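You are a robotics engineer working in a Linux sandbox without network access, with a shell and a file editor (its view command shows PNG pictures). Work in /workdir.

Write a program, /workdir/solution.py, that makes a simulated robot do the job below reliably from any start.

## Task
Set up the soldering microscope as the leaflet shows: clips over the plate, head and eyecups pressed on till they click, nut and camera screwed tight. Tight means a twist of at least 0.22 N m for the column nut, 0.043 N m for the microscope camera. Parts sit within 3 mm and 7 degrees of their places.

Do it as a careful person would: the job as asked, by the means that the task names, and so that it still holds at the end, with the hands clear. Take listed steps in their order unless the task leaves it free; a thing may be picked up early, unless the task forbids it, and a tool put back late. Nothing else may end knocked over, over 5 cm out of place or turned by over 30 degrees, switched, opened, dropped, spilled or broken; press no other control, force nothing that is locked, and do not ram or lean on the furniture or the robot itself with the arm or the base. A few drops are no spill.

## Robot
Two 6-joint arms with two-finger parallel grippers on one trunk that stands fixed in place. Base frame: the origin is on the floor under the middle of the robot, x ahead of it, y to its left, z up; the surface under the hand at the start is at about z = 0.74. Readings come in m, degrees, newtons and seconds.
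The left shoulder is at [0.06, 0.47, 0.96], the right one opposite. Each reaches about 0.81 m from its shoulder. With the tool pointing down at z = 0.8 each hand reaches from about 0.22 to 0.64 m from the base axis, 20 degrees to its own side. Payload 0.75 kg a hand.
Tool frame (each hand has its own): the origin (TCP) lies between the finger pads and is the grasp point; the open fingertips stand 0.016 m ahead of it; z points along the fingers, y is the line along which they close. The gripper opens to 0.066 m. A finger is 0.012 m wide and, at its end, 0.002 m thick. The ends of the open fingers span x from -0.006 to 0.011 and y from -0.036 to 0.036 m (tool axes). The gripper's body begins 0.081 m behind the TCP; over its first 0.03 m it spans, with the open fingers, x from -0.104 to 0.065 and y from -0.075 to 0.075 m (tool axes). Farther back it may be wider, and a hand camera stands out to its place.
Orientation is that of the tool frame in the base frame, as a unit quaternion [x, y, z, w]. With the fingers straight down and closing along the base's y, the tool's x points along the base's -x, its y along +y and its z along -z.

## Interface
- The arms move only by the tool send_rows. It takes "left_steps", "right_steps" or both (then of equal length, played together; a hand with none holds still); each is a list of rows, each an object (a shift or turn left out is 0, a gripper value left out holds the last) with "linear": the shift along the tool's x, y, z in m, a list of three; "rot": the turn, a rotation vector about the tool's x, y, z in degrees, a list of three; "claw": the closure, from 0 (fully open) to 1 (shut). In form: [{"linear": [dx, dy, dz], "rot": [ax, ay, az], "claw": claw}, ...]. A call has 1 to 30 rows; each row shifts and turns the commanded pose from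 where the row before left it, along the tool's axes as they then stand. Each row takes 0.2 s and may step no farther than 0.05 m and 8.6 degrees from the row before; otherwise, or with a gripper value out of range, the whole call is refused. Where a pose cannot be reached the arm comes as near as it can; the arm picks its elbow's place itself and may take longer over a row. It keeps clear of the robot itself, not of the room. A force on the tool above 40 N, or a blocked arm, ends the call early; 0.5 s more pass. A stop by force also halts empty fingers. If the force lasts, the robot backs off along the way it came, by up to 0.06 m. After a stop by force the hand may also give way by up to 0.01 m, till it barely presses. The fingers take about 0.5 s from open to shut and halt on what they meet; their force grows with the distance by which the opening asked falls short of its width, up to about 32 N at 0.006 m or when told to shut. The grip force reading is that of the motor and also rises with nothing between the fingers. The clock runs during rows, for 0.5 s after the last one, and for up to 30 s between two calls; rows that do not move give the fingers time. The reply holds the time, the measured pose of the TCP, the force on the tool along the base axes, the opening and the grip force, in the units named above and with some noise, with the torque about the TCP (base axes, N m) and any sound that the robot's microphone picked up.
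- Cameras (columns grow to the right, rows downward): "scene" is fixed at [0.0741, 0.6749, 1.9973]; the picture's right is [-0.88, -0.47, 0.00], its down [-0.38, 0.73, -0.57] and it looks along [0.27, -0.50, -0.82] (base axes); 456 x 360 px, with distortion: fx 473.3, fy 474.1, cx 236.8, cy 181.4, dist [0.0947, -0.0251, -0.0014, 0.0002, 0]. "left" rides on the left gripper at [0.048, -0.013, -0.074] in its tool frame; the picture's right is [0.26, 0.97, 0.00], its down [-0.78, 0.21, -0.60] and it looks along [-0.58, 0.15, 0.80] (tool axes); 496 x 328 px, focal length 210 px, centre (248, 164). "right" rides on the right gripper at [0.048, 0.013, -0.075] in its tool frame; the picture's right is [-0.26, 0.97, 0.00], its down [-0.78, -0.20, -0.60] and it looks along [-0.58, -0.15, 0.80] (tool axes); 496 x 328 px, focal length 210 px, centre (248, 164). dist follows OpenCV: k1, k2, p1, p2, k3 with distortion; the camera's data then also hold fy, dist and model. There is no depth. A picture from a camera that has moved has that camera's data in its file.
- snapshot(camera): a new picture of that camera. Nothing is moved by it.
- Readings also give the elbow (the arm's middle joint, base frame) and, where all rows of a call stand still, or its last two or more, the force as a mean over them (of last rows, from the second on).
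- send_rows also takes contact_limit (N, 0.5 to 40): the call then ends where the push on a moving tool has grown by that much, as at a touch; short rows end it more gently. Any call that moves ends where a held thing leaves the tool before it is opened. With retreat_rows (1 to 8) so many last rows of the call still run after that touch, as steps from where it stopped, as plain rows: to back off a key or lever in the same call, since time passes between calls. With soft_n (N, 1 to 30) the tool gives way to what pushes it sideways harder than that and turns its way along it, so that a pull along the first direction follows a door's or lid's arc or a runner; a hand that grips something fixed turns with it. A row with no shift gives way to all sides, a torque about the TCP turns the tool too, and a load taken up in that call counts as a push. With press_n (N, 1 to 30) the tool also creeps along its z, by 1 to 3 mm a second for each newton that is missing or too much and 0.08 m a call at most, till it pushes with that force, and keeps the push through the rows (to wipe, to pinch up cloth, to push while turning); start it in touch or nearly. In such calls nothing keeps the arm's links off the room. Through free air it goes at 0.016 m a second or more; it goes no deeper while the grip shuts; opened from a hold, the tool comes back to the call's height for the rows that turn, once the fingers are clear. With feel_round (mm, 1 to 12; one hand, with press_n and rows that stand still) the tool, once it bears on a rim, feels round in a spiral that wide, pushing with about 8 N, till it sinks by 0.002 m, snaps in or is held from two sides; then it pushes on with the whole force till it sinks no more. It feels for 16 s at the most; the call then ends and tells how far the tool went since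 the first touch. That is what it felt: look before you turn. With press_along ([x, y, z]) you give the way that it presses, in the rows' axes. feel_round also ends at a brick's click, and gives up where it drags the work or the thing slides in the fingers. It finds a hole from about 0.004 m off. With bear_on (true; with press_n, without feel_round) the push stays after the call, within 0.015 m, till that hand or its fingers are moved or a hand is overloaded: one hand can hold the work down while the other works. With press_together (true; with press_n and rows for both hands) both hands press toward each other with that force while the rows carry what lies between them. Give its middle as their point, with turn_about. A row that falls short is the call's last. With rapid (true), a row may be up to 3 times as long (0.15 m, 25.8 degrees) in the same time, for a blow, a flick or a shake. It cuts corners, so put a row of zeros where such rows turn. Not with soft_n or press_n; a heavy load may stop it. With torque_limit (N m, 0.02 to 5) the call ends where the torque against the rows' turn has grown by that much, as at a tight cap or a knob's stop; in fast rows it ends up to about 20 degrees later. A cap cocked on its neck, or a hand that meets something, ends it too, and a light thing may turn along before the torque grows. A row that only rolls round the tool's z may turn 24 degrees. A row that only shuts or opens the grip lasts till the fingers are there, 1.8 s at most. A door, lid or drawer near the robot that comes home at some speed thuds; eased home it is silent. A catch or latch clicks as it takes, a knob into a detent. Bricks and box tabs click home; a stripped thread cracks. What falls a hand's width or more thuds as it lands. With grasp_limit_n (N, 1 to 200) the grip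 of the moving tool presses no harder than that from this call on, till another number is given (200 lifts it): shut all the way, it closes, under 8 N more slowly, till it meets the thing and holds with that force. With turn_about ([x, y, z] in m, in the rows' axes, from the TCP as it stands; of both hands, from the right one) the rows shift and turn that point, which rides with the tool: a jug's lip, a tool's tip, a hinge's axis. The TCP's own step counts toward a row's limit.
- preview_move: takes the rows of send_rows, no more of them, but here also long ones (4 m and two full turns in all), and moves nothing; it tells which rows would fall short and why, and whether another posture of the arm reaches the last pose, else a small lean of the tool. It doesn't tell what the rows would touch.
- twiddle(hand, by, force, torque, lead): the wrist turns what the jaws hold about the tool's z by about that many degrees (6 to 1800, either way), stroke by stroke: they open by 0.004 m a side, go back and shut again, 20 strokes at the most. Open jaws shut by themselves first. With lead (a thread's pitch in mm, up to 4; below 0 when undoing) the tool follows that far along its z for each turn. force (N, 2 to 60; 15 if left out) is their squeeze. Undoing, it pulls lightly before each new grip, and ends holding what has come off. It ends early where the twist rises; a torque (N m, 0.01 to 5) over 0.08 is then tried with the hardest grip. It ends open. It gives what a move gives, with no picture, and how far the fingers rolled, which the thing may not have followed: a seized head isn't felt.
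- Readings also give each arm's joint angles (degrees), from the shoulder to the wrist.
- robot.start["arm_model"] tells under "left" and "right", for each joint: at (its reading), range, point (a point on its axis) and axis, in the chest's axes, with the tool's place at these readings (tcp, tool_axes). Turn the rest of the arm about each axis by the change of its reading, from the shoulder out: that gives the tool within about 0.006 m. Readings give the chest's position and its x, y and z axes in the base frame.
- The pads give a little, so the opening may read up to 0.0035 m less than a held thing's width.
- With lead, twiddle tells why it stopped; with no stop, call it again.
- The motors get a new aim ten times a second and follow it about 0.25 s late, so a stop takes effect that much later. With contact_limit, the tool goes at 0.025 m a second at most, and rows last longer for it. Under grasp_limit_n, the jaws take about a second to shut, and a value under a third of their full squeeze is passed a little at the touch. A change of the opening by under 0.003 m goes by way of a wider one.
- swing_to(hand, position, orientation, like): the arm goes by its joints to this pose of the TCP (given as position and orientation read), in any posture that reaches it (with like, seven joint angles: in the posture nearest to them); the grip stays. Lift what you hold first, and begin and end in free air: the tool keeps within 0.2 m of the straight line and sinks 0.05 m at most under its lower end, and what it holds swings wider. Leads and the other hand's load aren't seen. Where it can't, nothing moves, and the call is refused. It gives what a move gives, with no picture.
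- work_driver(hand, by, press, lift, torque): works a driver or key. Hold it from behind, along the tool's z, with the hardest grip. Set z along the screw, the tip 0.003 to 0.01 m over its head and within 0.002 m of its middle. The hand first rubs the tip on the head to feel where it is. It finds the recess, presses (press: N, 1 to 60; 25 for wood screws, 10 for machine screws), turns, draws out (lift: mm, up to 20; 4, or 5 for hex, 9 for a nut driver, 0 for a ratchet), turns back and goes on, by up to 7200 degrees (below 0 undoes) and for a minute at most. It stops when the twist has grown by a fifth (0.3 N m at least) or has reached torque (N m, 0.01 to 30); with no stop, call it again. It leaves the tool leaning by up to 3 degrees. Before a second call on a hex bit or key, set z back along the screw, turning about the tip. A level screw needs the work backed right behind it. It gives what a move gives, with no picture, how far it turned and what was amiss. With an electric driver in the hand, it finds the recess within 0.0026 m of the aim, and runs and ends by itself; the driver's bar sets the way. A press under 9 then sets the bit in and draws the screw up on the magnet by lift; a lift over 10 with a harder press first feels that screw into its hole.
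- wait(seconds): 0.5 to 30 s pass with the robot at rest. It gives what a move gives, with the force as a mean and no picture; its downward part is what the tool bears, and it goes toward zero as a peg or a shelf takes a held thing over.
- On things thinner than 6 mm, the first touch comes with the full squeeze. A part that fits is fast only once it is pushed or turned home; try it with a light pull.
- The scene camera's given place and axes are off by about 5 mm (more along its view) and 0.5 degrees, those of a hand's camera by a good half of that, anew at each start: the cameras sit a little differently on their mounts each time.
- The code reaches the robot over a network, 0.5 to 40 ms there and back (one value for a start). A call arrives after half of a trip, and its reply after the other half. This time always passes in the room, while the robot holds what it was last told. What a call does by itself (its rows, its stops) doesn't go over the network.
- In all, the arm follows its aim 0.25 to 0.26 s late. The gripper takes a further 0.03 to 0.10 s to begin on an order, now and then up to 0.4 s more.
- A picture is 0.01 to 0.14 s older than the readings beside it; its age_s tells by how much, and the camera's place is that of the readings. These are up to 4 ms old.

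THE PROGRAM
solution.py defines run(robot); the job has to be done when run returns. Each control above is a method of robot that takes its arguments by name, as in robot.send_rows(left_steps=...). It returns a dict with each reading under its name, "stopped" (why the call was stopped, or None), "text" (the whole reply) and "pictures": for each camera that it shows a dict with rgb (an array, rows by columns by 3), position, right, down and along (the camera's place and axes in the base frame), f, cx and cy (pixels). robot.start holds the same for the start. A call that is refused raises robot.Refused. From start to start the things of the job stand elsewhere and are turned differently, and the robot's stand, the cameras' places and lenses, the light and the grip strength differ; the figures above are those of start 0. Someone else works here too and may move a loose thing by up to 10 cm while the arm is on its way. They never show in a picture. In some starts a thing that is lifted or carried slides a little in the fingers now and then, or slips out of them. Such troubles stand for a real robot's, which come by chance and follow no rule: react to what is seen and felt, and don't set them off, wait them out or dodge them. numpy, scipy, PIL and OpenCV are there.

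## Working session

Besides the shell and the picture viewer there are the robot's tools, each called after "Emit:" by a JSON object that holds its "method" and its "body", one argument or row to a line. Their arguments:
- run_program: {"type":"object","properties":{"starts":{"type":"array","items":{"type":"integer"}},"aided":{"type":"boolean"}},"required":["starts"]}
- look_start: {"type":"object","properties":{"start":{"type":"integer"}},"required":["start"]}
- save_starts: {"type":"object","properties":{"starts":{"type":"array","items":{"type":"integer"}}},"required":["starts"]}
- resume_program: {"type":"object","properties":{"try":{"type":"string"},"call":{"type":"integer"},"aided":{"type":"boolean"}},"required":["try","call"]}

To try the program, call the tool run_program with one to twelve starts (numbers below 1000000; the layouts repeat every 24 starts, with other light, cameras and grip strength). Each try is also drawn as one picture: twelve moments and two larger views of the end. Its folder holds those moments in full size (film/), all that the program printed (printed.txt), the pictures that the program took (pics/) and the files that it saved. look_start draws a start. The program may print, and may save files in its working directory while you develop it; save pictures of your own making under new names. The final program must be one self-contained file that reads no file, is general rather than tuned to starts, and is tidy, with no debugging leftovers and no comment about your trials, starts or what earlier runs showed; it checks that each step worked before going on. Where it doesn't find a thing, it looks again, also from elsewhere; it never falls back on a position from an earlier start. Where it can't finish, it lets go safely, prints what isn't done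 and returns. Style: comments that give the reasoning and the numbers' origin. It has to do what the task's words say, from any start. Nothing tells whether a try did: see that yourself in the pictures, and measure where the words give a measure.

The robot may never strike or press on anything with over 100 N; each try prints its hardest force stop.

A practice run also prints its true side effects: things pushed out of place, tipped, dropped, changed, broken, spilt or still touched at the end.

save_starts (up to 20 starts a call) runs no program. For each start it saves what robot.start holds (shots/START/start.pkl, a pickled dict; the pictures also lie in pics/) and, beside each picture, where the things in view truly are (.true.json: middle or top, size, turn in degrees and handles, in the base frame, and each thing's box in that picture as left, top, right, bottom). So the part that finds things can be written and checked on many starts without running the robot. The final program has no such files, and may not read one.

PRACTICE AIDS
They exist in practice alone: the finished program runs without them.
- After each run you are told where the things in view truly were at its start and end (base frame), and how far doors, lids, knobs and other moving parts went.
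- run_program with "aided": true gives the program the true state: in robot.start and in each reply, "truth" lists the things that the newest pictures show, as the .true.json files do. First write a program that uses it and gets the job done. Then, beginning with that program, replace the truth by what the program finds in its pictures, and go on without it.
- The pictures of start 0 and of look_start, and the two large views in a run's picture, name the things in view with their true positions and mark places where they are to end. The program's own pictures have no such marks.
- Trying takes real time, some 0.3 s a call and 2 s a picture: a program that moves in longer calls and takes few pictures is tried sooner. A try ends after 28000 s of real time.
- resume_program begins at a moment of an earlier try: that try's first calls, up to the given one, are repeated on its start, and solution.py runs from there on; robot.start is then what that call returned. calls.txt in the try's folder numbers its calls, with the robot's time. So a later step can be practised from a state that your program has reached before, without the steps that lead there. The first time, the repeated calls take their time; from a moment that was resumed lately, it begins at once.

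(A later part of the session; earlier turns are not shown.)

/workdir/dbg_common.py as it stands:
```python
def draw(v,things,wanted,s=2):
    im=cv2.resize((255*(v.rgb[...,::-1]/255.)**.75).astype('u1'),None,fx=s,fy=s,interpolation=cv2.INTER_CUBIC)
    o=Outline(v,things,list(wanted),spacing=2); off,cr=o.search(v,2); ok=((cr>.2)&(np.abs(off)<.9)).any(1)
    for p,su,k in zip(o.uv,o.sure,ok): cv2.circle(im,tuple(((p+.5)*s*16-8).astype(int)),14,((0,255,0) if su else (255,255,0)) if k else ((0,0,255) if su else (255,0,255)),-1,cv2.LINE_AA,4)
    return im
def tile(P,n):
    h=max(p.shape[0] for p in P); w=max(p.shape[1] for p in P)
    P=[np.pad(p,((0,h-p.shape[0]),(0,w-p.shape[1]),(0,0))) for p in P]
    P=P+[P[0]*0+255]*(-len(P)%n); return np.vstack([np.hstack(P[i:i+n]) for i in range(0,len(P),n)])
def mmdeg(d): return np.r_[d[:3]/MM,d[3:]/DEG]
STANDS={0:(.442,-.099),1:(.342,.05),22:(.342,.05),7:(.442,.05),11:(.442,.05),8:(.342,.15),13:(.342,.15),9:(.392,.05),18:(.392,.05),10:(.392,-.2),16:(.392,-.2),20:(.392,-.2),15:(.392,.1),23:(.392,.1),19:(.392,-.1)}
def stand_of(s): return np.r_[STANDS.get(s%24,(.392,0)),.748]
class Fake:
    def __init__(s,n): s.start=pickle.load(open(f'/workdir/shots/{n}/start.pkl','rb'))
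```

```bash
cd /workdir && ls -la . src && wc -l src/*.py && cat build.sh lib.py ed.py
```

```text
.:
total 520
drwxr-xr-x 11 agent agent   4096 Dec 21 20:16 .
drwxr-xr-x 22 root  root    4096 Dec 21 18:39 ..
drwxr-xr-x  2 agent agent   4096 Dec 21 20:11 __pycache__
-rw-r--r--  1 agent agent   1490 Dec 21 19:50 an.py
-rw-r--r--  1 agent agent   1856 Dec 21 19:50 ba0.py
-rw-r--r--  1 agent agent   1149 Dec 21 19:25 ba1.py
-rw-r--r--  1 agent agent   4000 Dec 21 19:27 ba2.py
-rw-r--r--  1 agent agent  22688 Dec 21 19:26 ba_state0.pkl
-rw-r--r--  1 agent agent  22731 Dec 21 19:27 ba_state1.pkl
-rw-r--r--  1 agent agent  22722 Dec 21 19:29 ba_state2.pkl
-rw-r--r--  1 agent agent  22774 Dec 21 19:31 ba_state3.pkl
-rwxr-xr-x  1 agent agent    210 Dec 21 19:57 build.sh
-rw-r--r--  1 agent agent 130513 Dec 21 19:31 cams.pkl
-rw-r--r--  1 agent agent    890 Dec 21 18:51 chk_kin.py
-rw-r--r--  1 agent agent    851 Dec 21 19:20 crops.py
-rw-r--r--  1 agent agent   1124 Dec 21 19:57 dbg_common.py
-rw-r--r--  1 agent agent   2272 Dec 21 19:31 dims.json
-rw-r--r--  1 agent agent    938 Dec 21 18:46 e1.py
-rw-r--r--  1 agent agent    738 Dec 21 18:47 e2.py
-rw-r--r--  1 agent agent    827 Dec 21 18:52 e3.py
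-rw-r--r--  1 agent agent    956 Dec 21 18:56 e4.py
-rw-r--r--  1 agent agent    435 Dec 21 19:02 e5.py
-rw-r--r--  1 agent agent   1348 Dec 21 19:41 e6.py
-rw-r--r--  1 agent agent    570 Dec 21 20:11 ed.py
-rw-r--r--  1 agent agent    411 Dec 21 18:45 geo.py
-rw-r--r--  1 agent agent    224 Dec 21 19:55 lib.py
-rw-r--r--  1 agent agent   1858 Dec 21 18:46 lib0.py
-rw-r--r--  1 agent agent   2473 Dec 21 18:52 lib1.py
-rw-r--r--  1 agent agent    734 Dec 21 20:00 loadsv.py
drwxr-xr-x  3 agent agent   4096 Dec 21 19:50 old
drwxr-xr-x  2 agent agent   4096 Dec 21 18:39 pics
-rw-r--r--  1 agent agent   1299 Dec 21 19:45 plot.py
-rw-r--r--  1 agent agent   1210 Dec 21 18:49 rect.py
drwxr-xr-x 22 agent agent   4096 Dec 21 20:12 runs
-rw-r--r--  1 agent agent   4834 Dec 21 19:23 shapes_t.py
drwxr-xr-x 26 agent agent   4096 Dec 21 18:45 shots
-rw-r--r--  1 agent agent  63645 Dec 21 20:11 solution.py
drwxr-xr-x  2 agent agent   4096 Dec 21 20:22 src
drwxr-xr-x  3 agent agent   4096 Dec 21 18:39 start0
drwxr-xr-x  2 agent agent   4096 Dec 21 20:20 sv
-rw-r--r--  1 agent agent    357 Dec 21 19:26 t1.py
-rw-r--r--  1 agent agent   2087 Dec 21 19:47 t10.py
-rw-r--r--  1 agent agent   1000 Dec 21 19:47 t11.py
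-rw-r--r--  1 agent agent    770 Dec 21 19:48 t12.py
-rw-r--r--  1 agent agent    486 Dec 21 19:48 t13.py
-rw-r--r--  1 agent agent    896 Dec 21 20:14 t14.py
-rw-r--r--  1 agent agent   1142 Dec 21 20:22 t15.py
-rw-r--r--  1 agent agent    785 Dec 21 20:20 t16.py
-rw-r--r--  1 agent agent   1313 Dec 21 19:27 t2.py
-rw-r--r--  1 agent agent    233 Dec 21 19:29 t3.py
-rw-r--r--  1 agent agent    710 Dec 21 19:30 t4.py
-rw-r--r--  1 agent agent   2078 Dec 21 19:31 t5.py
-rw-r--r--  1 agent agent    711 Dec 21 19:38 t6.py
-rw-r--r--  1 agent agent   1236 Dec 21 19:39 t7.py
-rw-r--r--  1 agent agent    452 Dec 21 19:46 t8.py
-rw-r--r--  1 agent agent    961 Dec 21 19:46 t9.py
-rw-r--r--  1 agent agent    726 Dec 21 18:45 tr.py
drwxr-xr-x  2 agent agent   4096 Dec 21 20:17 v
-rw-r--r--  1 agent agent    404 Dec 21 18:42 view.py
-rw-r--r--  1 agent agent   4647 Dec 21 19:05 views.py
-rw-r--r--  1 agent agent   2657 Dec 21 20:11 x1.py
-rw-r--r--  1 agent agent   1699 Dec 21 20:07 x2.py

src:
total 100
drwxr-xr-x  2 agent agent  4096 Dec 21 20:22 .
drwxr-xr-x 11 agent agent  4096 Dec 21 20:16 ..
-rw-r--r--  1 agent agent  2688 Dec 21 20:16 a_geom.py
-rw-r--r--  1 agent agent  4936 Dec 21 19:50 b_kin.py
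-rw-r--r--  1 agent agent  7996 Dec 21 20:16 c_mesh.py
-rw-r--r--  1 agent agent  5665 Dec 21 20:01 d_shapes.py
-rw-r--r--  1 agent agent  4054 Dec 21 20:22 da_kit.py
-rw-r--r--  1 agent agent 15498 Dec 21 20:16 e_vision.py
-rw-r--r--  1 agent agent  2750 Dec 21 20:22 f_scene.py
-rw-r--r--  1 agent agent 15229 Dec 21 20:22 g_arm.py
-rw-r--r--  1 agent agent  7155 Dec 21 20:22 h_survey.py
-rw-r--r--  1 agent agent 13373 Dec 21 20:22 i_find.py
  109 src/a_geom.py
   87 src/b_kin.py
  156 src/c_mesh.py
   81 src/d_shapes.py
   75 src/da_kit.py
  272 src/e_vision.py
   67 src/f_scene.py
  303 src/g_arm.py
  147 src/h_survey.py
  242 src/i_find.py
 1539 total
#!/bin/bash
# build.sh [extra files]: solution = src + extras
cat src/*.py > solution.py
for f in "$@"; do echo >> solution.py; cat $f >> solution.py; done
python -m py_compile solution.py && wc -l solution.py
import glob,pickle,sys,json,os
for f in sorted(glob.glob('/workdir/src/*.py')): exec(compile(open(f).read(),f,'exec'))
np.set_printoptions(precision=2,suppress=True,linewidth=200)
exec(open('/workdir/dbg_common.py').read())
def sub(f,a,b,n=1):
    f=f if '/' in f or f.endswith('.py') else [x for x in __import__('glob').glob('/workdir/src/*.py') if x.split('/')[-1].startswith(f+'_')][0]
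    s=open(f).read(); assert s.count(a)>=1,(f,a); assert n==0 or s.count(a)==n,(f,a,s.count(a)); open(f,'w').write(s.replace(a,b))
def cut(f,a,b,new=''):
    f=f if '/' in f or f.endswith('.py') else [x for x in __import__('glob').glob('/workdir/src/*.py') if x.split('/')[-1].startswith(f+'_')][0]
    s=open(f).read(); i=s.index(a); j=s.index(b,i+1) if b else len(s); open(f,'w').write(s[:i]+new+s[j:])
```

```bash
cd /workdir && cat src/a_geom.py src/b_kin.py src/c_mesh.py
```

```text
import itertools
import time

import cv2
import numpy as np
from scipy.ndimage import map_coordinates
from scipy.sparse.csgraph import dijkstra
from scipy.spatial.transform import Rotation

MM = 0.001
DEG = np.pi / 180
EX, EY, EZ = np.eye(3)


# ---------------------------------------------------------------- rigid motions

def unit(v):
    v = np.asarray(v, float)
    return v / (np.linalg.norm(v, axis=-1, keepdims=True) + 1e-12)


def rot(vec):
    """Rotation matrix of a rotation vector in radians."""
    return cv2.Rodrigues(np.asarray(vec, float).reshape(3, 1))[0]


def rotvec(R):
    return Rotation.from_matrix(R).as_rotvec()


def pose(R=None, p=(0, 0, 0)):
    T = np.eye(4)
    if R is not None:
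        T[:3, :3] = R
    T[:3, 3] = p
    return T


def shift(x=0.0, y=0.0, z=0.0):
    return pose(None, (x, y, z))


def turn(axis, degrees):
    return pose(rot(np.asarray(axis, float) * degrees * DEG))


def inv(T):
    return pose(T[:3, :3].T, -T[:3, :3].T @ T[:3, 3])


def apply(T, points):
    return np.asarray(points) @ T[:3, :3].T + T[:3, 3]


def moved(T, by):
    """T carried along a vector of the outer frame."""
    return pose(T[:3, :3], T[:3, 3] + by)


def twist(T, step):
    """T shifted by step[:3] and turned about its own origin by step[3:], both in outer axes."""
    return pose(rot(step[3:]) @ T[:3, :3], T[:3, 3] + step[:3])


def difference(A, B):
    """The step for which twist(B, step) is A."""
    return np.r_[A[:3, 3] - B[:3, 3], rotvec(A[:3, :3] @ B[:3, :3].T)]


def angle_between(a, b):
    return np.degrees(np.arccos(np.clip(np.dot(unit(a), unit(b)), -1, 1)))


def wrap(degrees, period=360.0):
    return (degrees + period / 2) % period - period / 2


def align(a, b):
    """The least rotation that takes direction a to direction b."""
    a, b = unit(a), unit(b)
    axis = np.cross(a, b)
    if np.linalg.norm(axis) < 1e-9:
        axis = np.cross(a, EX if abs(a[0]) < 0.9 else EY)
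    return rot(unit(axis) * np.arccos(np.clip(a @ b, -1, 1)))


def heading(v):
    return np.degrees(np.arctan2(v[1], v[0]))



def poses(R, p):
    """Many poses from rotations (..., 3, 3) and places (..., 3)."""
    T = np.zeros(np.broadcast_shapes(np.shape(R)[:-2], np.shape(p)[:-1]) + (4, 4))
    T[..., :3, :3], T[..., :3, 3], T[..., 3, 3] = R, p, 1
    return T


def turns(axis, degrees):
    return poses(Rotation.from_rotvec(np.outer(degrees, axis), degrees=True).as_matrix(), np.zeros(3))


def carry(T, points):
    """Points (p, 3) under each of many poses (n, 4, 4): (n, p, 3)."""
    return points @ T[:, :3, :3].transpose(0, 2, 1) + T[:, None, :3, 3]


def grid(*lines):
    return np.array(list(itertools.product(*lines)), float)

# ---------------------------------------------------------------- the arms' geometry

class Chain:
    """One arm as six turning joints. Angles are radians about +z, +y, +y, +z, +y, +z of the
    arm stretched upward, in which posture the tool's axes are those of the base."""

    AXES = np.array([EZ, EY, EY, EZ, EY, EZ])
    MOVING = [0, 1, 3, 4, 5, 6]                 # the readings' third joint is a dummy

    def __init__(self, model, chest):
        points = np.array(model["point"], float)[self.MOVING]
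        axes = unit(np.array(model["axis"], float)[self.MOVING])
        at = np.array(model["at"], float)[self.MOVING] * DEG
        undo, self.points, self.signs = np.eye(4), np.zeros((6, 3)), np.zeros(6)
        for j in range(6):
            self.points[j] = apply(undo, points[j]) + chest
            self.signs[j] = np.sign(undo[:3, :3] @ axes[j] @ self.AXES[j])
            R = rot(-axes[j] * at[j])
            undo = undo @ pose(R, points[j] - R @ points[j])
        self.tcp = apply(undo, model["tcp"]) + chest
        self.shoulder = self.points[1].copy()
        self.points[:, 1] = self.tcp[1] = self.shoulder[1]
        self.points[3:, 0] = self.tcp[0] = self.points[2, 0]
        self.limits = np.sort(np.array(model["range"], float)[self.MOVING] * DEG * self.signs[:, None])
        upper = self.points[2] - self.shoulder
        self.upper, self.crank = np.linalg.norm(upper), np.arctan2(upper[0], upper[2])
        self.fore = self.points[4, 2] - self.points[2, 2]
        self.hand = self.tcp[2] - self.points[4, 2]

    def frames(self, q):
        """For angles (..., 6): the tool's pose, and each joint's point and axis."""
        R, p = np.eye(3), np.zeros(3)
        points, axes = np.zeros(q.shape + (3,)), np.zeros(q.shape + (3,))
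        for j, axis in enumerate(self.AXES):
            points[..., j, :], axes[..., j, :] = R @ self.points[j] + p, R @ axis
            K, angle = np.cross(np.eye(3), axis), q[..., j, None, None]
            R = R @ (np.eye(3) + np.sin(angle) * K + (1 - np.cos(angle)) * (K @ K))
            p = points[..., j, :] - R @ self.points[j]
        return poses(R, R @ self.tcp + p), points, axes

    def forward(self, q):
        return self.frames(q)[0]

    def jacobian(self, q, point=None):
        """Shift of a point that rides with the tool (else the TCP), and the tool's turn, per radian of each joint."""
        T, points, axes = self.frames(q)
        point = T[..., :3, 3] if point is None else point
        return np.concatenate([np.cross(axes, point[..., None, :] - points), axes], -1).swapaxes(-1, -2)

    def weight(self, q):
        """Gravity's torque on each joint, for link masses (kg) typical of an arm of this size."""
        T, points, axes = self.frames(q)
        shoulder, elbow, wrist = (points[..., j, :] for j in (1, 2, 4))
        links = [(0.8, (shoulder + elbow) / 2, 1), (0.75, elbow + 0.6 * (wrist - elbow), 3),
                 (0.8, (T @ [-0.02, 0, -0.125, 1])[..., :3], 5)]
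        return sum((np.cross(centre[..., None, :] - points, -9.81 * mass * EZ) * axes).sum(-1) * (np.arange(6) <= last)
                   for mass, centre, last in links)

    def solve_all(self, T):
        """Elbow-up angles for poses (..., 4, 4), for both wrist postures: (..., 2, 6), NaN out of reach."""
        w = T[..., :3, 3] - self.hand * T[..., :3, 2] - self.shoulder
        waist, out, far = np.arctan2(w[..., 1], w[..., 0]), np.hypot(w[..., 0], w[..., 1]), np.linalg.norm(w, axis=-1)
        with np.errstate(invalid="ignore"):
            bend = np.arccos((far ** 2 - self.upper ** 2 - self.fore ** 2) / (2 * self.upper * self.fore))
        lift = np.arctan2(out, w[..., 2]) - np.arctan2(self.fore * np.sin(bend), self.upper + self.fore * np.cos(bend))
        c, s, cp, sp = np.cos(waist), np.sin(waist), np.cos(lift + bend), np.sin(lift + bend)
        fore = np.stack([np.stack([c * cp, s * cp, -sp], -1), np.stack([-s, c, 0 * c], -1),
                         np.stack([c * sp, s * sp, cp], -1)], -2)
        M = fore @ T[..., :3, :3]
        pitch = np.arccos(np.clip(M[..., 2, 2], -1, 1))
        return np.stack([np.stack([waist, lift - self.crank, bend + self.crank,
                                   np.arctan2(k * M[..., 1, 2], k * M[..., 0, 2]), k * pitch,
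                                   np.arctan2(k * M[..., 2, 1], -k * M[..., 2, 0])], -1) for k in (1, -1)], -2)

    def solve(self, T, near):
        """The angles for one pose that lie nearest to the given ones, or None."""
        both = self.solve_all(T)
        if np.isnan(both).any():
            return None
        return both[np.abs(both - near).sum(1).argmin()]

    def room(self, q):
        """Degrees left to the nearest joint stop; a stretched elbow counts as one."""
        gap = np.minimum(q - self.limits[:, 0], self.limits[:, 1] - q).min(-1)
        return np.nan_to_num(np.degrees(np.minimum(gap, q[..., 2] - self.crank - 8 * DEG)), nan=-99)


# ---------------------------------------------------------------- shapes

# Colours as the hand cameras show a face that looks up, and a fourth number that is 1
# for bare metal and glass, whose brightness depends on what they mirror.
WHITE, GREY, TABLE_BLUE = (212, 209, 200, 0), (150, 148, 142, 0), (91, 115, 134, 0)
BLACK, HOLE, BROWN, FINGER = (52, 52, 52, 0), (75, 73, 70, 0), (70, 52, 36, 0), (30, 30, 30, 0)
RED, YELLOW, GREEN = (190, 42, 34, 0), (220, 170, 40, 0), (52, 118, 68, 0)
BLUE, NAVY = (48, 108, 168, 0), (42, 92, 175, 0)
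STEEL, GLASS = (170, 168, 165, 1), (62, 66, 72, 1)


class Solid:
    """A skin over a stack of outlines (rings, points, 3), given in mm. The stack runs outward along
    the underside, up the outside and inward over the top; each ring colours the band after it."""

    def __init__(self, rings, colours, is_round=False, at=None):
        at = np.eye(4) if at is None else at
        rings = np.asarray(rings, float) * MM
        m, n = rings.shape[:2]
        index = np.arange(m * n).reshape(m, n)
        beside = np.roll(index, -1, 1)
        self.vertices = apply(at, rings.reshape(-1, 3))
        self.quads = np.stack([index[:-1], beside[:-1], beside[1:], index[1:]], -1).reshape(-1, 4)
        self.colours = np.repeat(np.array(colours[:m - 1], float), n, 0)
        face = index[:-1]
        along = np.stack([index[:-1], index[1:], face, np.roll(face, 1, 1)], -1)
        around = np.stack([index[:-1], beside[:-1], face, np.roll(face, 1, 0)], -1)
        closed = np.allclose(rings[0], rings[-1])
        self.edges = np.vstack([along.reshape(-1, 4), around[0 if closed else 1:].reshape(-1, 4)])
        low, high = rings.min((0, 1)), rings.max((0, 1))
        self.hull = (at @ pose(None, (low + high) / 2), (high - low) / 2, is_round)


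def lathe(profile, at=None, sides=40):
    """A turned solid from (radius, height, colour) rows."""
    a = np.arange(sides) * 2 * np.pi / sides
    return Solid([np.c_[r * np.cos(a), r * np.sin(a), np.full(sides, z)] for r, z, _ in profile],
                 [row[-1] for row in profile], True, at)


def prism(profile, at=None):
    """A solid of rectangular section from (half x, half y, corner radius, height, colour) rows."""
    arc = np.linspace(0, 90, 5) if any(row[2] for row in profile) else np.zeros(1)
    a = (np.arange(4)[:, None] * 90 + arc).ravel() * DEG
    sx, sy = np.repeat([1, -1, -1, 1], len(arc)), np.repeat([1, 1, -1, -1], len(arc))
    return Solid([np.c_[sx * (x - c) + c * np.cos(a), sy * (y - c) + c * np.sin(a), np.full(len(a), z)]
                  for x, y, c, z, _ in profile], [row[-1] for row in profile], False, at)


def at(x=0.0, y=0.0, z=0.0):
    """A shift given in mm."""
    return shift(x * MM, y * MM, z * MM)


def block(x, y, low, high, colour, where=None, corner=0.0, bevel=0.0):
    """A box of half sizes x and y, its upper edges bevelled."""
    top = [(x - bevel, y - bevel, max(corner - bevel, 0), high, colour)] if bevel else []
    return prism([(0, 0, 0, low, colour), (x, y, corner, low, colour), (x, y, corner, high - bevel, colour)]
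                 + top + [(0, 0, 0, high, colour)], where)


def rod(radius, low, high, colour, where=None, bevel=0.0, sides=40):
    top = [(radius - bevel, high, colour)] if bevel else []
    return lathe([(0, low, colour), (radius, low, colour), (radius, high - bevel, colour)]
                 + top + [(0, high, colour)], where, sides)


def tube(inner, outer, low, high, colour, where=None, lead=0.0):
    """A round tube, its bore widened at the top by a lead-in."""
    mouth = [(inner + lead, high, colour)] if lead else []
    return lathe([(inner, low, colour), (outer, low, colour), (outer, high, colour)]
                 + mouth + [(inner, high - lead, colour), (inner, low, colour)], where)


def sleeve(inner, outer, high, colour, corner, bevel, lead, where=None):
    """A square tube with rounded outer edges and a lead-in at both ends."""
    rows = [(inner + lead, 0.1, 0), (outer - bevel, corner - bevel, 0), (outer, corner, bevel),
            (outer, corner, high - bevel), (outer - bevel, corner - bevel, high), (inner + lead, 0.1, high),
            (inner, 0.1, high - lead), (inner, 0.1, lead), (inner + lead, 0.1, 0)]
    return prism([(half, half, c, z, colour) for half, c, z in rows], where)


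class Shape:
    """Several solids as one mesh, with the edges that a picture can show."""

    def __init__(self, *solids):
        first_vertex = np.cumsum([0] + [len(s.vertices) for s in solids])
        first_face = np.cumsum([0] + [len(s.quads) for s in solids])
        self.vertices = np.vstack([s.vertices for s in solids])
        self.quads = np.vstack([s.quads + v for s, v in zip(solids, first_vertex)])
        self.colours = np.vstack([s.colours for s in solids])
        self.hulls = [s.hull for s in solids]
        self.owners = np.repeat(np.arange(len(solids)), np.diff(first_face))
        corners = self.vertices[self.quads]
        doubled = np.cross(corners[:, 2] - corners[:, 0], corners[:, 3] - corners[:, 1])
        self.areas = np.linalg.norm(doubled, axis=1) / 2
        self.normals = doubled / (2 * self.areas[:, None] + 1e-20)
        edges = np.vstack([s.edges + [v, v, f, f] for s, v, f in zip(solids, first_vertex, first_face)])
        # Edges are cut into pieces of 8 mm at most, so that those outside a picture drop out.
        cuts = np.ceil(np.linalg.norm(self.vertices[edges[:, 0]] - self.vertices[edges[:, 1]], axis=1) / (8 * MM))
        owner, count = spread(cuts.astype(int))
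        self.edges = edges[owner]
        self.spans = np.c_[count, count + 1] / cuts[owner, None]
        a, b = self.edges[:, 2], self.edges[:, 3]
        self.sharp = (((self.normals[a] * self.normals[b]).sum(1) < np.cos(32 * DEG))
                      | (self.colours[a] != self.colours[b]).any(1))
        self.middle = (self.vertices.min(0) + self.vertices.max(0)) / 2
        self.radius = np.linalg.norm(self.vertices - self.middle, axis=1).max()
        self.half = self.vertices.max(0) - self.middle

    def surface(self, count):
        """About so many points spread evenly over the outer skin, with their faces."""
        rng = np.random.default_rng(0)
        faces = np.searchsorted(np.cumsum(self.areas), (np.arange(3 * count) + 0.5) / (3 * count) * self.areas.sum())
        c, (u, v) = self.vertices[self.quads[faces]], rng.random((2, len(faces), 1))
        points = (c[:, 0] * (1 - u) + c[:, 1] * u) * (1 - v) + (c[:, 3] * (1 - u) + c[:, 2] * u) * v
        buried = self.distances(points + 0.2 * MM * self.normals[faces]) < 0
        buried[self.owners[faces], np.arange(len(faces))] = False
        outer = np.flatnonzero(~buried.any(0))
        chosen = outer[np.linspace(0, len(outer) - 1, count).astype(int)]
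        return points[chosen], faces[chosen]

    def distances(self, points):
        """Distance from points (own axes) to the box or cylinder around each solid; below 0 inside."""
        out = []
        for T, half, is_round in self.hulls:
            p = np.abs((points - T[:3, 3]) @ T[:3, :3])
            d = np.c_[np.hypot(p[:, 0], p[:, 1]) - half[0], p[:, 2] - half[2]] if is_round else p - half
            out.append(np.linalg.norm(np.maximum(d, 0), axis=1) + np.minimum(d.max(1), 0))
        return np.array(out)

    def distance(self, points):
        return self.distances(points).min(0)


def spread(counts):
    """For items that each repeat so many times: the item and the running number of each repeat."""
    owner = np.repeat(np.arange(len(counts)), counts)
    return owner, np.arange(len(owner)) - np.repeat(np.cumsum(counts) - counts, counts)


class Thing:
    """A shape at a pose."""

    def __init__(self, shape, T, name=""):
        self.shape, self.T, self.name = shape, T, name

    @property
    def middle(self):
        return apply(self.T, self.shape.middle)


    def bounds(self):
        half = np.abs(self.T[:3, :3]) @ self.shape.half
        return self.middle - half, self.middle + half
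```

```bash
cd /workdir && cat src/d_shapes.py src/da_kit.py
```

```text
# The kit, in mm, as measured in close pictures. Each part stands as it will when mounted, x away
# from the robot, its origin on its axis at its lowest point; the stand and the board share theirs.
TABLE = Shape(block(400, 600, -40, -8, TABLE_BLUE, at(205)))
BOARD = Shape(prism([(0, 0, 0, -8, BROWN), (145, 380, 0, -8, BROWN), (145, 380, 0, 0, GREY), (0, 0, 0, 0, GREY)]))
HOLDERS = Shape(*[tube(12, 15.5, 0, 11.2, BLACK, at(-105, y)) for y in (-150, -215, -280)],
                tube(18.1, 21.4, 0, 13.2, BLACK, at(90, -160)),
                *[tube(2.8, 6.4, 0, 11.5, BLACK, at(-70, y)) for y in (255, 305)])
STAND = Shape(block(110, 80, 0, 12.7, WHITE, corner=12, bevel=2), block(104.1, 74.1, 10, 19.8, WHITE),
              tube(30.4, 34, 18, 22.2, BLACK, at(-40)),
              *[rod(2.7, 18, 19.85, HOLE, at(-15, y), sides=16) for y in (50, -50)],
              block(20.8, 20.8, 18, 33.3, WHITE, at(65), corner=3, bevel=0.8),
              block(10.9, 10.9, 30, 170, STEEL, at(65), corner=1, bevel=1.5),
              rod(3.8, 165, 184.5, STEEL, at(65), sides=20))
LEAFLET = Shape(block(1, 210, 0, 297, WHITE, turn(EY, 30)))
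PLATE = Shape(rod(30, 0, 10, BLUE, bevel=0.6))
CLIP = Shape(lathe([(0, 0, STEEL), (1.5, 0, STEEL), (2.4, 1.2, STEEL), (2.4, 22, STEEL), (0, 22, STEEL)], sides=20),
             rod(6.5, 18.8, 32, STEEL, bevel=1, sides=24), block(21, 3.4, 19.4, 20.2, STEEL, at(21)))
SPACER = Shape(sleeve(11.5, 17, 75, BLACK, 3, 0.5, 1.5))
ARM = Shape(sleeve(11.3, 22.3, 50, WHITE, 3, 0.8, 1.2), block(17.1, 18.9, 0, 43.3, WHITE, at(-38.3), 3, 1.5),
            *[rod(16.4, 19.4, 34.7, BLACK, at(-38, 0, 23.7) @ turn(EX, a), bevel=1) for a in (90, -90)],
            block(12, 16, 0, 13.35, WHITE, at(-66)), tube(24.2, 33.1, 0, 13.4, WHITE, at(-105), 1.5),
            *[block(4.2, 2.5, 10, 29.3, WHITE, at(-67.6, y)) for y in (7.3, -7.3)])
COLLAR = Shape(sleeve(11.6, 17.1, 12.2, RED, 3.6, 0.8, 1.5))
NUT = Shape(tube(4.2, 18.7, 0, 16.7, BLACK))
LIGHT = Shape(tube(17.9, 23.6, 0, 20, BLACK), tube(17.9, 29.4, 20, 28.8, YELLOW, lead=1.5))
ZOOM = Shape(rod(17, 0, 35, BLACK), rod(28.2, 34.2, 80.4, WHITE, bevel=1), rod(28.5, 51.6, 69.6, BLACK),
             lathe([(0, 78, STEEL), (17.4, 78, STEEL), (17.4, 88.6, STEEL), (16.4, 89.6, STEEL), (12.9, 89.6, GLASS),
                    (0, 89.6, GLASS)]),
             block(8, 3.7, 34.5, 43.2, BLACK, at(32.6)))
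EYE_TUBES = [at(-31.8, y, 65.1) @ turn(EY, -30) for y in (31, -31)]          # their mouths
HEAD = Shape(tube(17.8, 26.6, 0, 12, BLACK), block(25.9, 47, 11, 36.4, WHITE, corner=8.3, bevel=1.5),
             tube(12, 14.8, 33, 58.4, STEEL, at(11), 1.4),
             *[solid for T in EYE_TUBES
               for solid in (tube(12, 14.8, -20.8, 0, BLACK, T, 1.2), rod(14.8, -42, -20.8, WHITE, T))])
SHANK = lathe([(0, 0, STEEL), (10.6, 0, STEEL), (11.6, 1, STEEL), (11.6, 22, STEEL), (0, 22, STEEL)])
EYEPIECE = Shape(SHANK, rod(14.9, 21, 42.9, BLACK, bevel=0.7), rod(12.2, 40, 50, BLACK, bevel=1))
CUP = Shape(lathe([(12.6, 0, GREEN), (15.8, 0, GREEN), (17.8, 15, GREEN), (14.1, 15.7, GREEN), (12.6, 15.7, GREEN),
                   (12.6, 0, GREEN)]))
ADAPTER = Shape(SHANK, rod(14.9, 21, 50.4, NAVY, bevel=0.7),
                lathe([(0, 48, STEEL), (12.1, 48, STEEL), (12.1, 55.6, STEEL), (11.4, 56.3, STEEL), (7.9, 56.3, GLASS),
                       (0, 56.3, GLASS)]))
CAMERA = Shape(tube(12.7, 15.9, 0, 9.7, STEEL), block(19.6, 19.6, 8.8, 41.8, RED, corner=2.9, bevel=0.8))

# The robot's own cross beam with the arms' feet and the camera's mast, in the chest's axes.
TRUNK = Shape(block(120, 610, -190, -125, BLACK, at(50)), rod(30, -125, 1000, BLACK, at(-30), sides=8),
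              *[rod(75, -125, 40, BLACK, at(60, y), sides=8) for y in (470, -470)])

# A finger's sections in tool axes, mm: z, least and greatest x, inner and outer y beyond half the opening.
FINGER_SECTIONS = np.array([(-76, -24, 24, 6, 27), (-50, -25, 31, 5.5, 27), (-36, -19.5, 21, 4.6, 23),
                            (16.2, -1.6, 8.5, 0, 1.6)])


def finger_corners(sections, opening, grown=0.0):
    """Both fingers' corners in mm: (finger, section, corner, 3)."""
    z, x0, x1, y0, y1 = (sections + np.array([0, -1, 1, -1, 1]) * grown).T
    one = np.stack([np.c_[x, y + opening / MM / 2, z] for x, y in ((x1, y1), (x0, y1), (x0, y0), (x1, y0))], 1)
    return np.array([one, one[:, ::-1] * [1, -1, 1]])


def finger_shape(opening):
    """What the fingers hide from the hand's camera, with a small allowance."""
    solids = []
    for rings in finger_corners(FINGER_SECTIONS, opening, 0.7):
        caps = rings[[0, -1]].mean(1, keepdims=True).repeat(4, 1) + [0, 0, 0.7]
        solids.append(Solid(np.concatenate([caps[:1], rings, caps[1:]]), [FINGER] * (len(rings) + 1)))
    return Shape(*solids)


def hand_balls(opening):
    """The gripper as balls (x, y, z, radius) in tool axes, in m."""
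    heights = [16.2, 13, 9, 4, -2, -9, -17, -26, -36, -44, -52, -64]
    sections = np.array([[np.interp(z, FINGER_SECTIONS[:, 0], column) for column in FINGER_SECTIONS.T] for z in heights])
    corners = finger_corners(sections, opening)
    fingers = np.concatenate([corners, (corners[:, :, [0, 2]] + corners[:, :, [1, 3]]) / 2], 2).reshape(-1, 3)
    bracket = apply(turn(EY, 25), grid((-14, 0, 14), (-17, 0, 17), (-6, 6))) + [-89, 0, -111]
    groups = [(fingers, 0), (grid((-17, 0, 17), np.linspace(-66, 66, 9), [-86]), 12),
              (grid([55], (-13, 13), [-80]), 13), (bracket, 10), (grid((-55, -35), [0], [-115]), 20),
              (grid([-8], [0], (-125, -150, -175, -200)), 34)]
    return np.vstack([np.c_[points, np.full(len(points), radius)] for points, radius in groups]) * MM


# ---------------------------------------------------------------- the leaflet's steps

def about(height, axis, degrees):
    return at(z=height) @ turn(axis, degrees) @ at(z=-height)


ANY_SIDE, SQUARE = range(0, 360, 15), (0, 90, 180, 270)


class Part(Thing):
    """A loose part and how it is mounted. Lengths are given in mm.

    key:     the colour by which it is looked for
    seat:    the thing that takes it, and its pose there
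    entry:   how far above that pose it first meets its seat
    grips:   heights on its axis to pinch it at, each with the fingertips' reach past that
             point, the width there and the directions from which the fingers can come
    spins:   turns about its axis that change nothing; `flip`: a turn over that changes nothing
    twins:   poses that a picture may confuse with the true one
    finish:  "click", or the twist in N m that makes it tight
    """

    def __init__(self, name, shape, key, seat, entry, grips, spins=(0,), flip=None, twins=(), finish=None):
        super().__init__(shape, np.eye(4), name)
        self.key, (self.parent, self.on_parent), self.entry, self.grips = key, seat, entry * MM, grips
        self.spins, self.flip, self.twins, self.finish = turns(EZ, spins), flip, np.array(twins), finish
        self.round = len(spins) > 4
        self.mounted = False

    @property
    def seat(self):
        return self.parent.T @ self.on_parent


def kit(stand):
    """The parts in the leaflet's order."""
    def column(height):
        return stand, at(65, 0, height)

    def clip(y):
        leaf = turn(EZ, heading((-25, -y)))     # from its hole toward the plate's middle
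        return Part("stage clip", CLIP, STEEL, (stand, at(-15, y, 10.4) @ leaf), 9.4,
                    [(27, 3.5, 13, ANY_SIDE)], twins=[about(19.8, EX, 180)])

    def eyepiece(mouth):
        return Part("eyepiece", EYEPIECE, BLACK, (head, mouth @ at(z=-21)), 21,
                    [(33, 7, 29.8, [0]), (35, 4, 29.8, [0])], ANY_SIDE, twins=[about(32, EX, 180)])

    def cup(under):
        return Part("eyecup", CUP, GREEN, (under, at(z=42.9)), 7.1,
                    [(8, 4, 35, [0]), (9.5, 3, 35, [0])], ANY_SIDE, twins=[about(7.8, EX, 180)], finish="click")

    plate = Part("stage plate", PLATE, BLUE, (stand, at(-40, 0, 19.8)), 2.4,
                 [(6, 2, 60, [0]), (7, 1.5, 60, [0])], ANY_SIDE, about(5, EX, 180))
    spacer = Part("long spacer", SPACER, BLACK, column(33.3), 136.7,
                  [(62, 8, 34, [0]), (50, 8, 34, [0]), (37, 8, 34, [0])], SQUARE, about(37.5, EX, 180))
    arm = Part("focus arm", ARM, BLACK, column(108.3), 61.7, [(36, 8, 44.6, [0, 180]), (25, 8, 44.6, [0, 180])])
    collar = Part("red collar", COLLAR, RED, column(158.3), 11.7,
                  [(6.5, 3, 34.2, [0]), (8, 2, 34.2, [0])], SQUARE, about(6.1, EX, 180))
    nut = Part("column nut", NUT, BLACK, column(170.5), 14,
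               [(9, 4, 37.4, [0]), (10.5, 3, 37.4, [0])], ANY_SIDE, about(8.35, EX, 180), finish=0.22)
    light = Part("ring light", LIGHT, YELLOW, (arm, at(-105, 0, -6.6)), 20,
                 [(24.5, 2, 58.8, [0]), (25.5, 1.5, 58.8, [0])], ANY_SIDE)
    zoom = Part("zoom body", ZOOM, BLACK, (arm, at(-105, 0, -12)), 34.2,
                [(66, 8, 57, ANY_SIDE), (57, 6, 57, ANY_SIDE)], twins=turns(EZ, range(6, 360, 6)))
    head = Part("microscope head", HEAD, BLACK, (zoom, at(z=80.4)), 9.2, [(25, 6, 51.8, [90, 270])], finish="click")
    eyepieces = [eyepiece(mouth) for mouth in EYE_TUBES]
    adapter = Part("camera adapter", ADAPTER, NAVY, (head, at(11, 0, 37.4)), 21,
                   [(38, 8, 29.8, [0]), (41, 4, 29.8, [0])], ANY_SIDE, twins=[about(35.7, EX, 180)])
    camera = Part("microscope camera", CAMERA, RED, (adapter, at(z=50.4)), 5.9, [(27, 8, 39.2, [0])], SQUARE,
                  twins=[about(25.3, *way) for way in ((EX, 90), (EX, -90), (EY, 90), (EY, -90), (EX, 180))], finish=0.043)
    return [plate, clip(50), clip(-50), spacer, arm, collar, nut, light, zoom, head,
            *eyepieces, *map(cup, eyepieces), adapter, camera]
```

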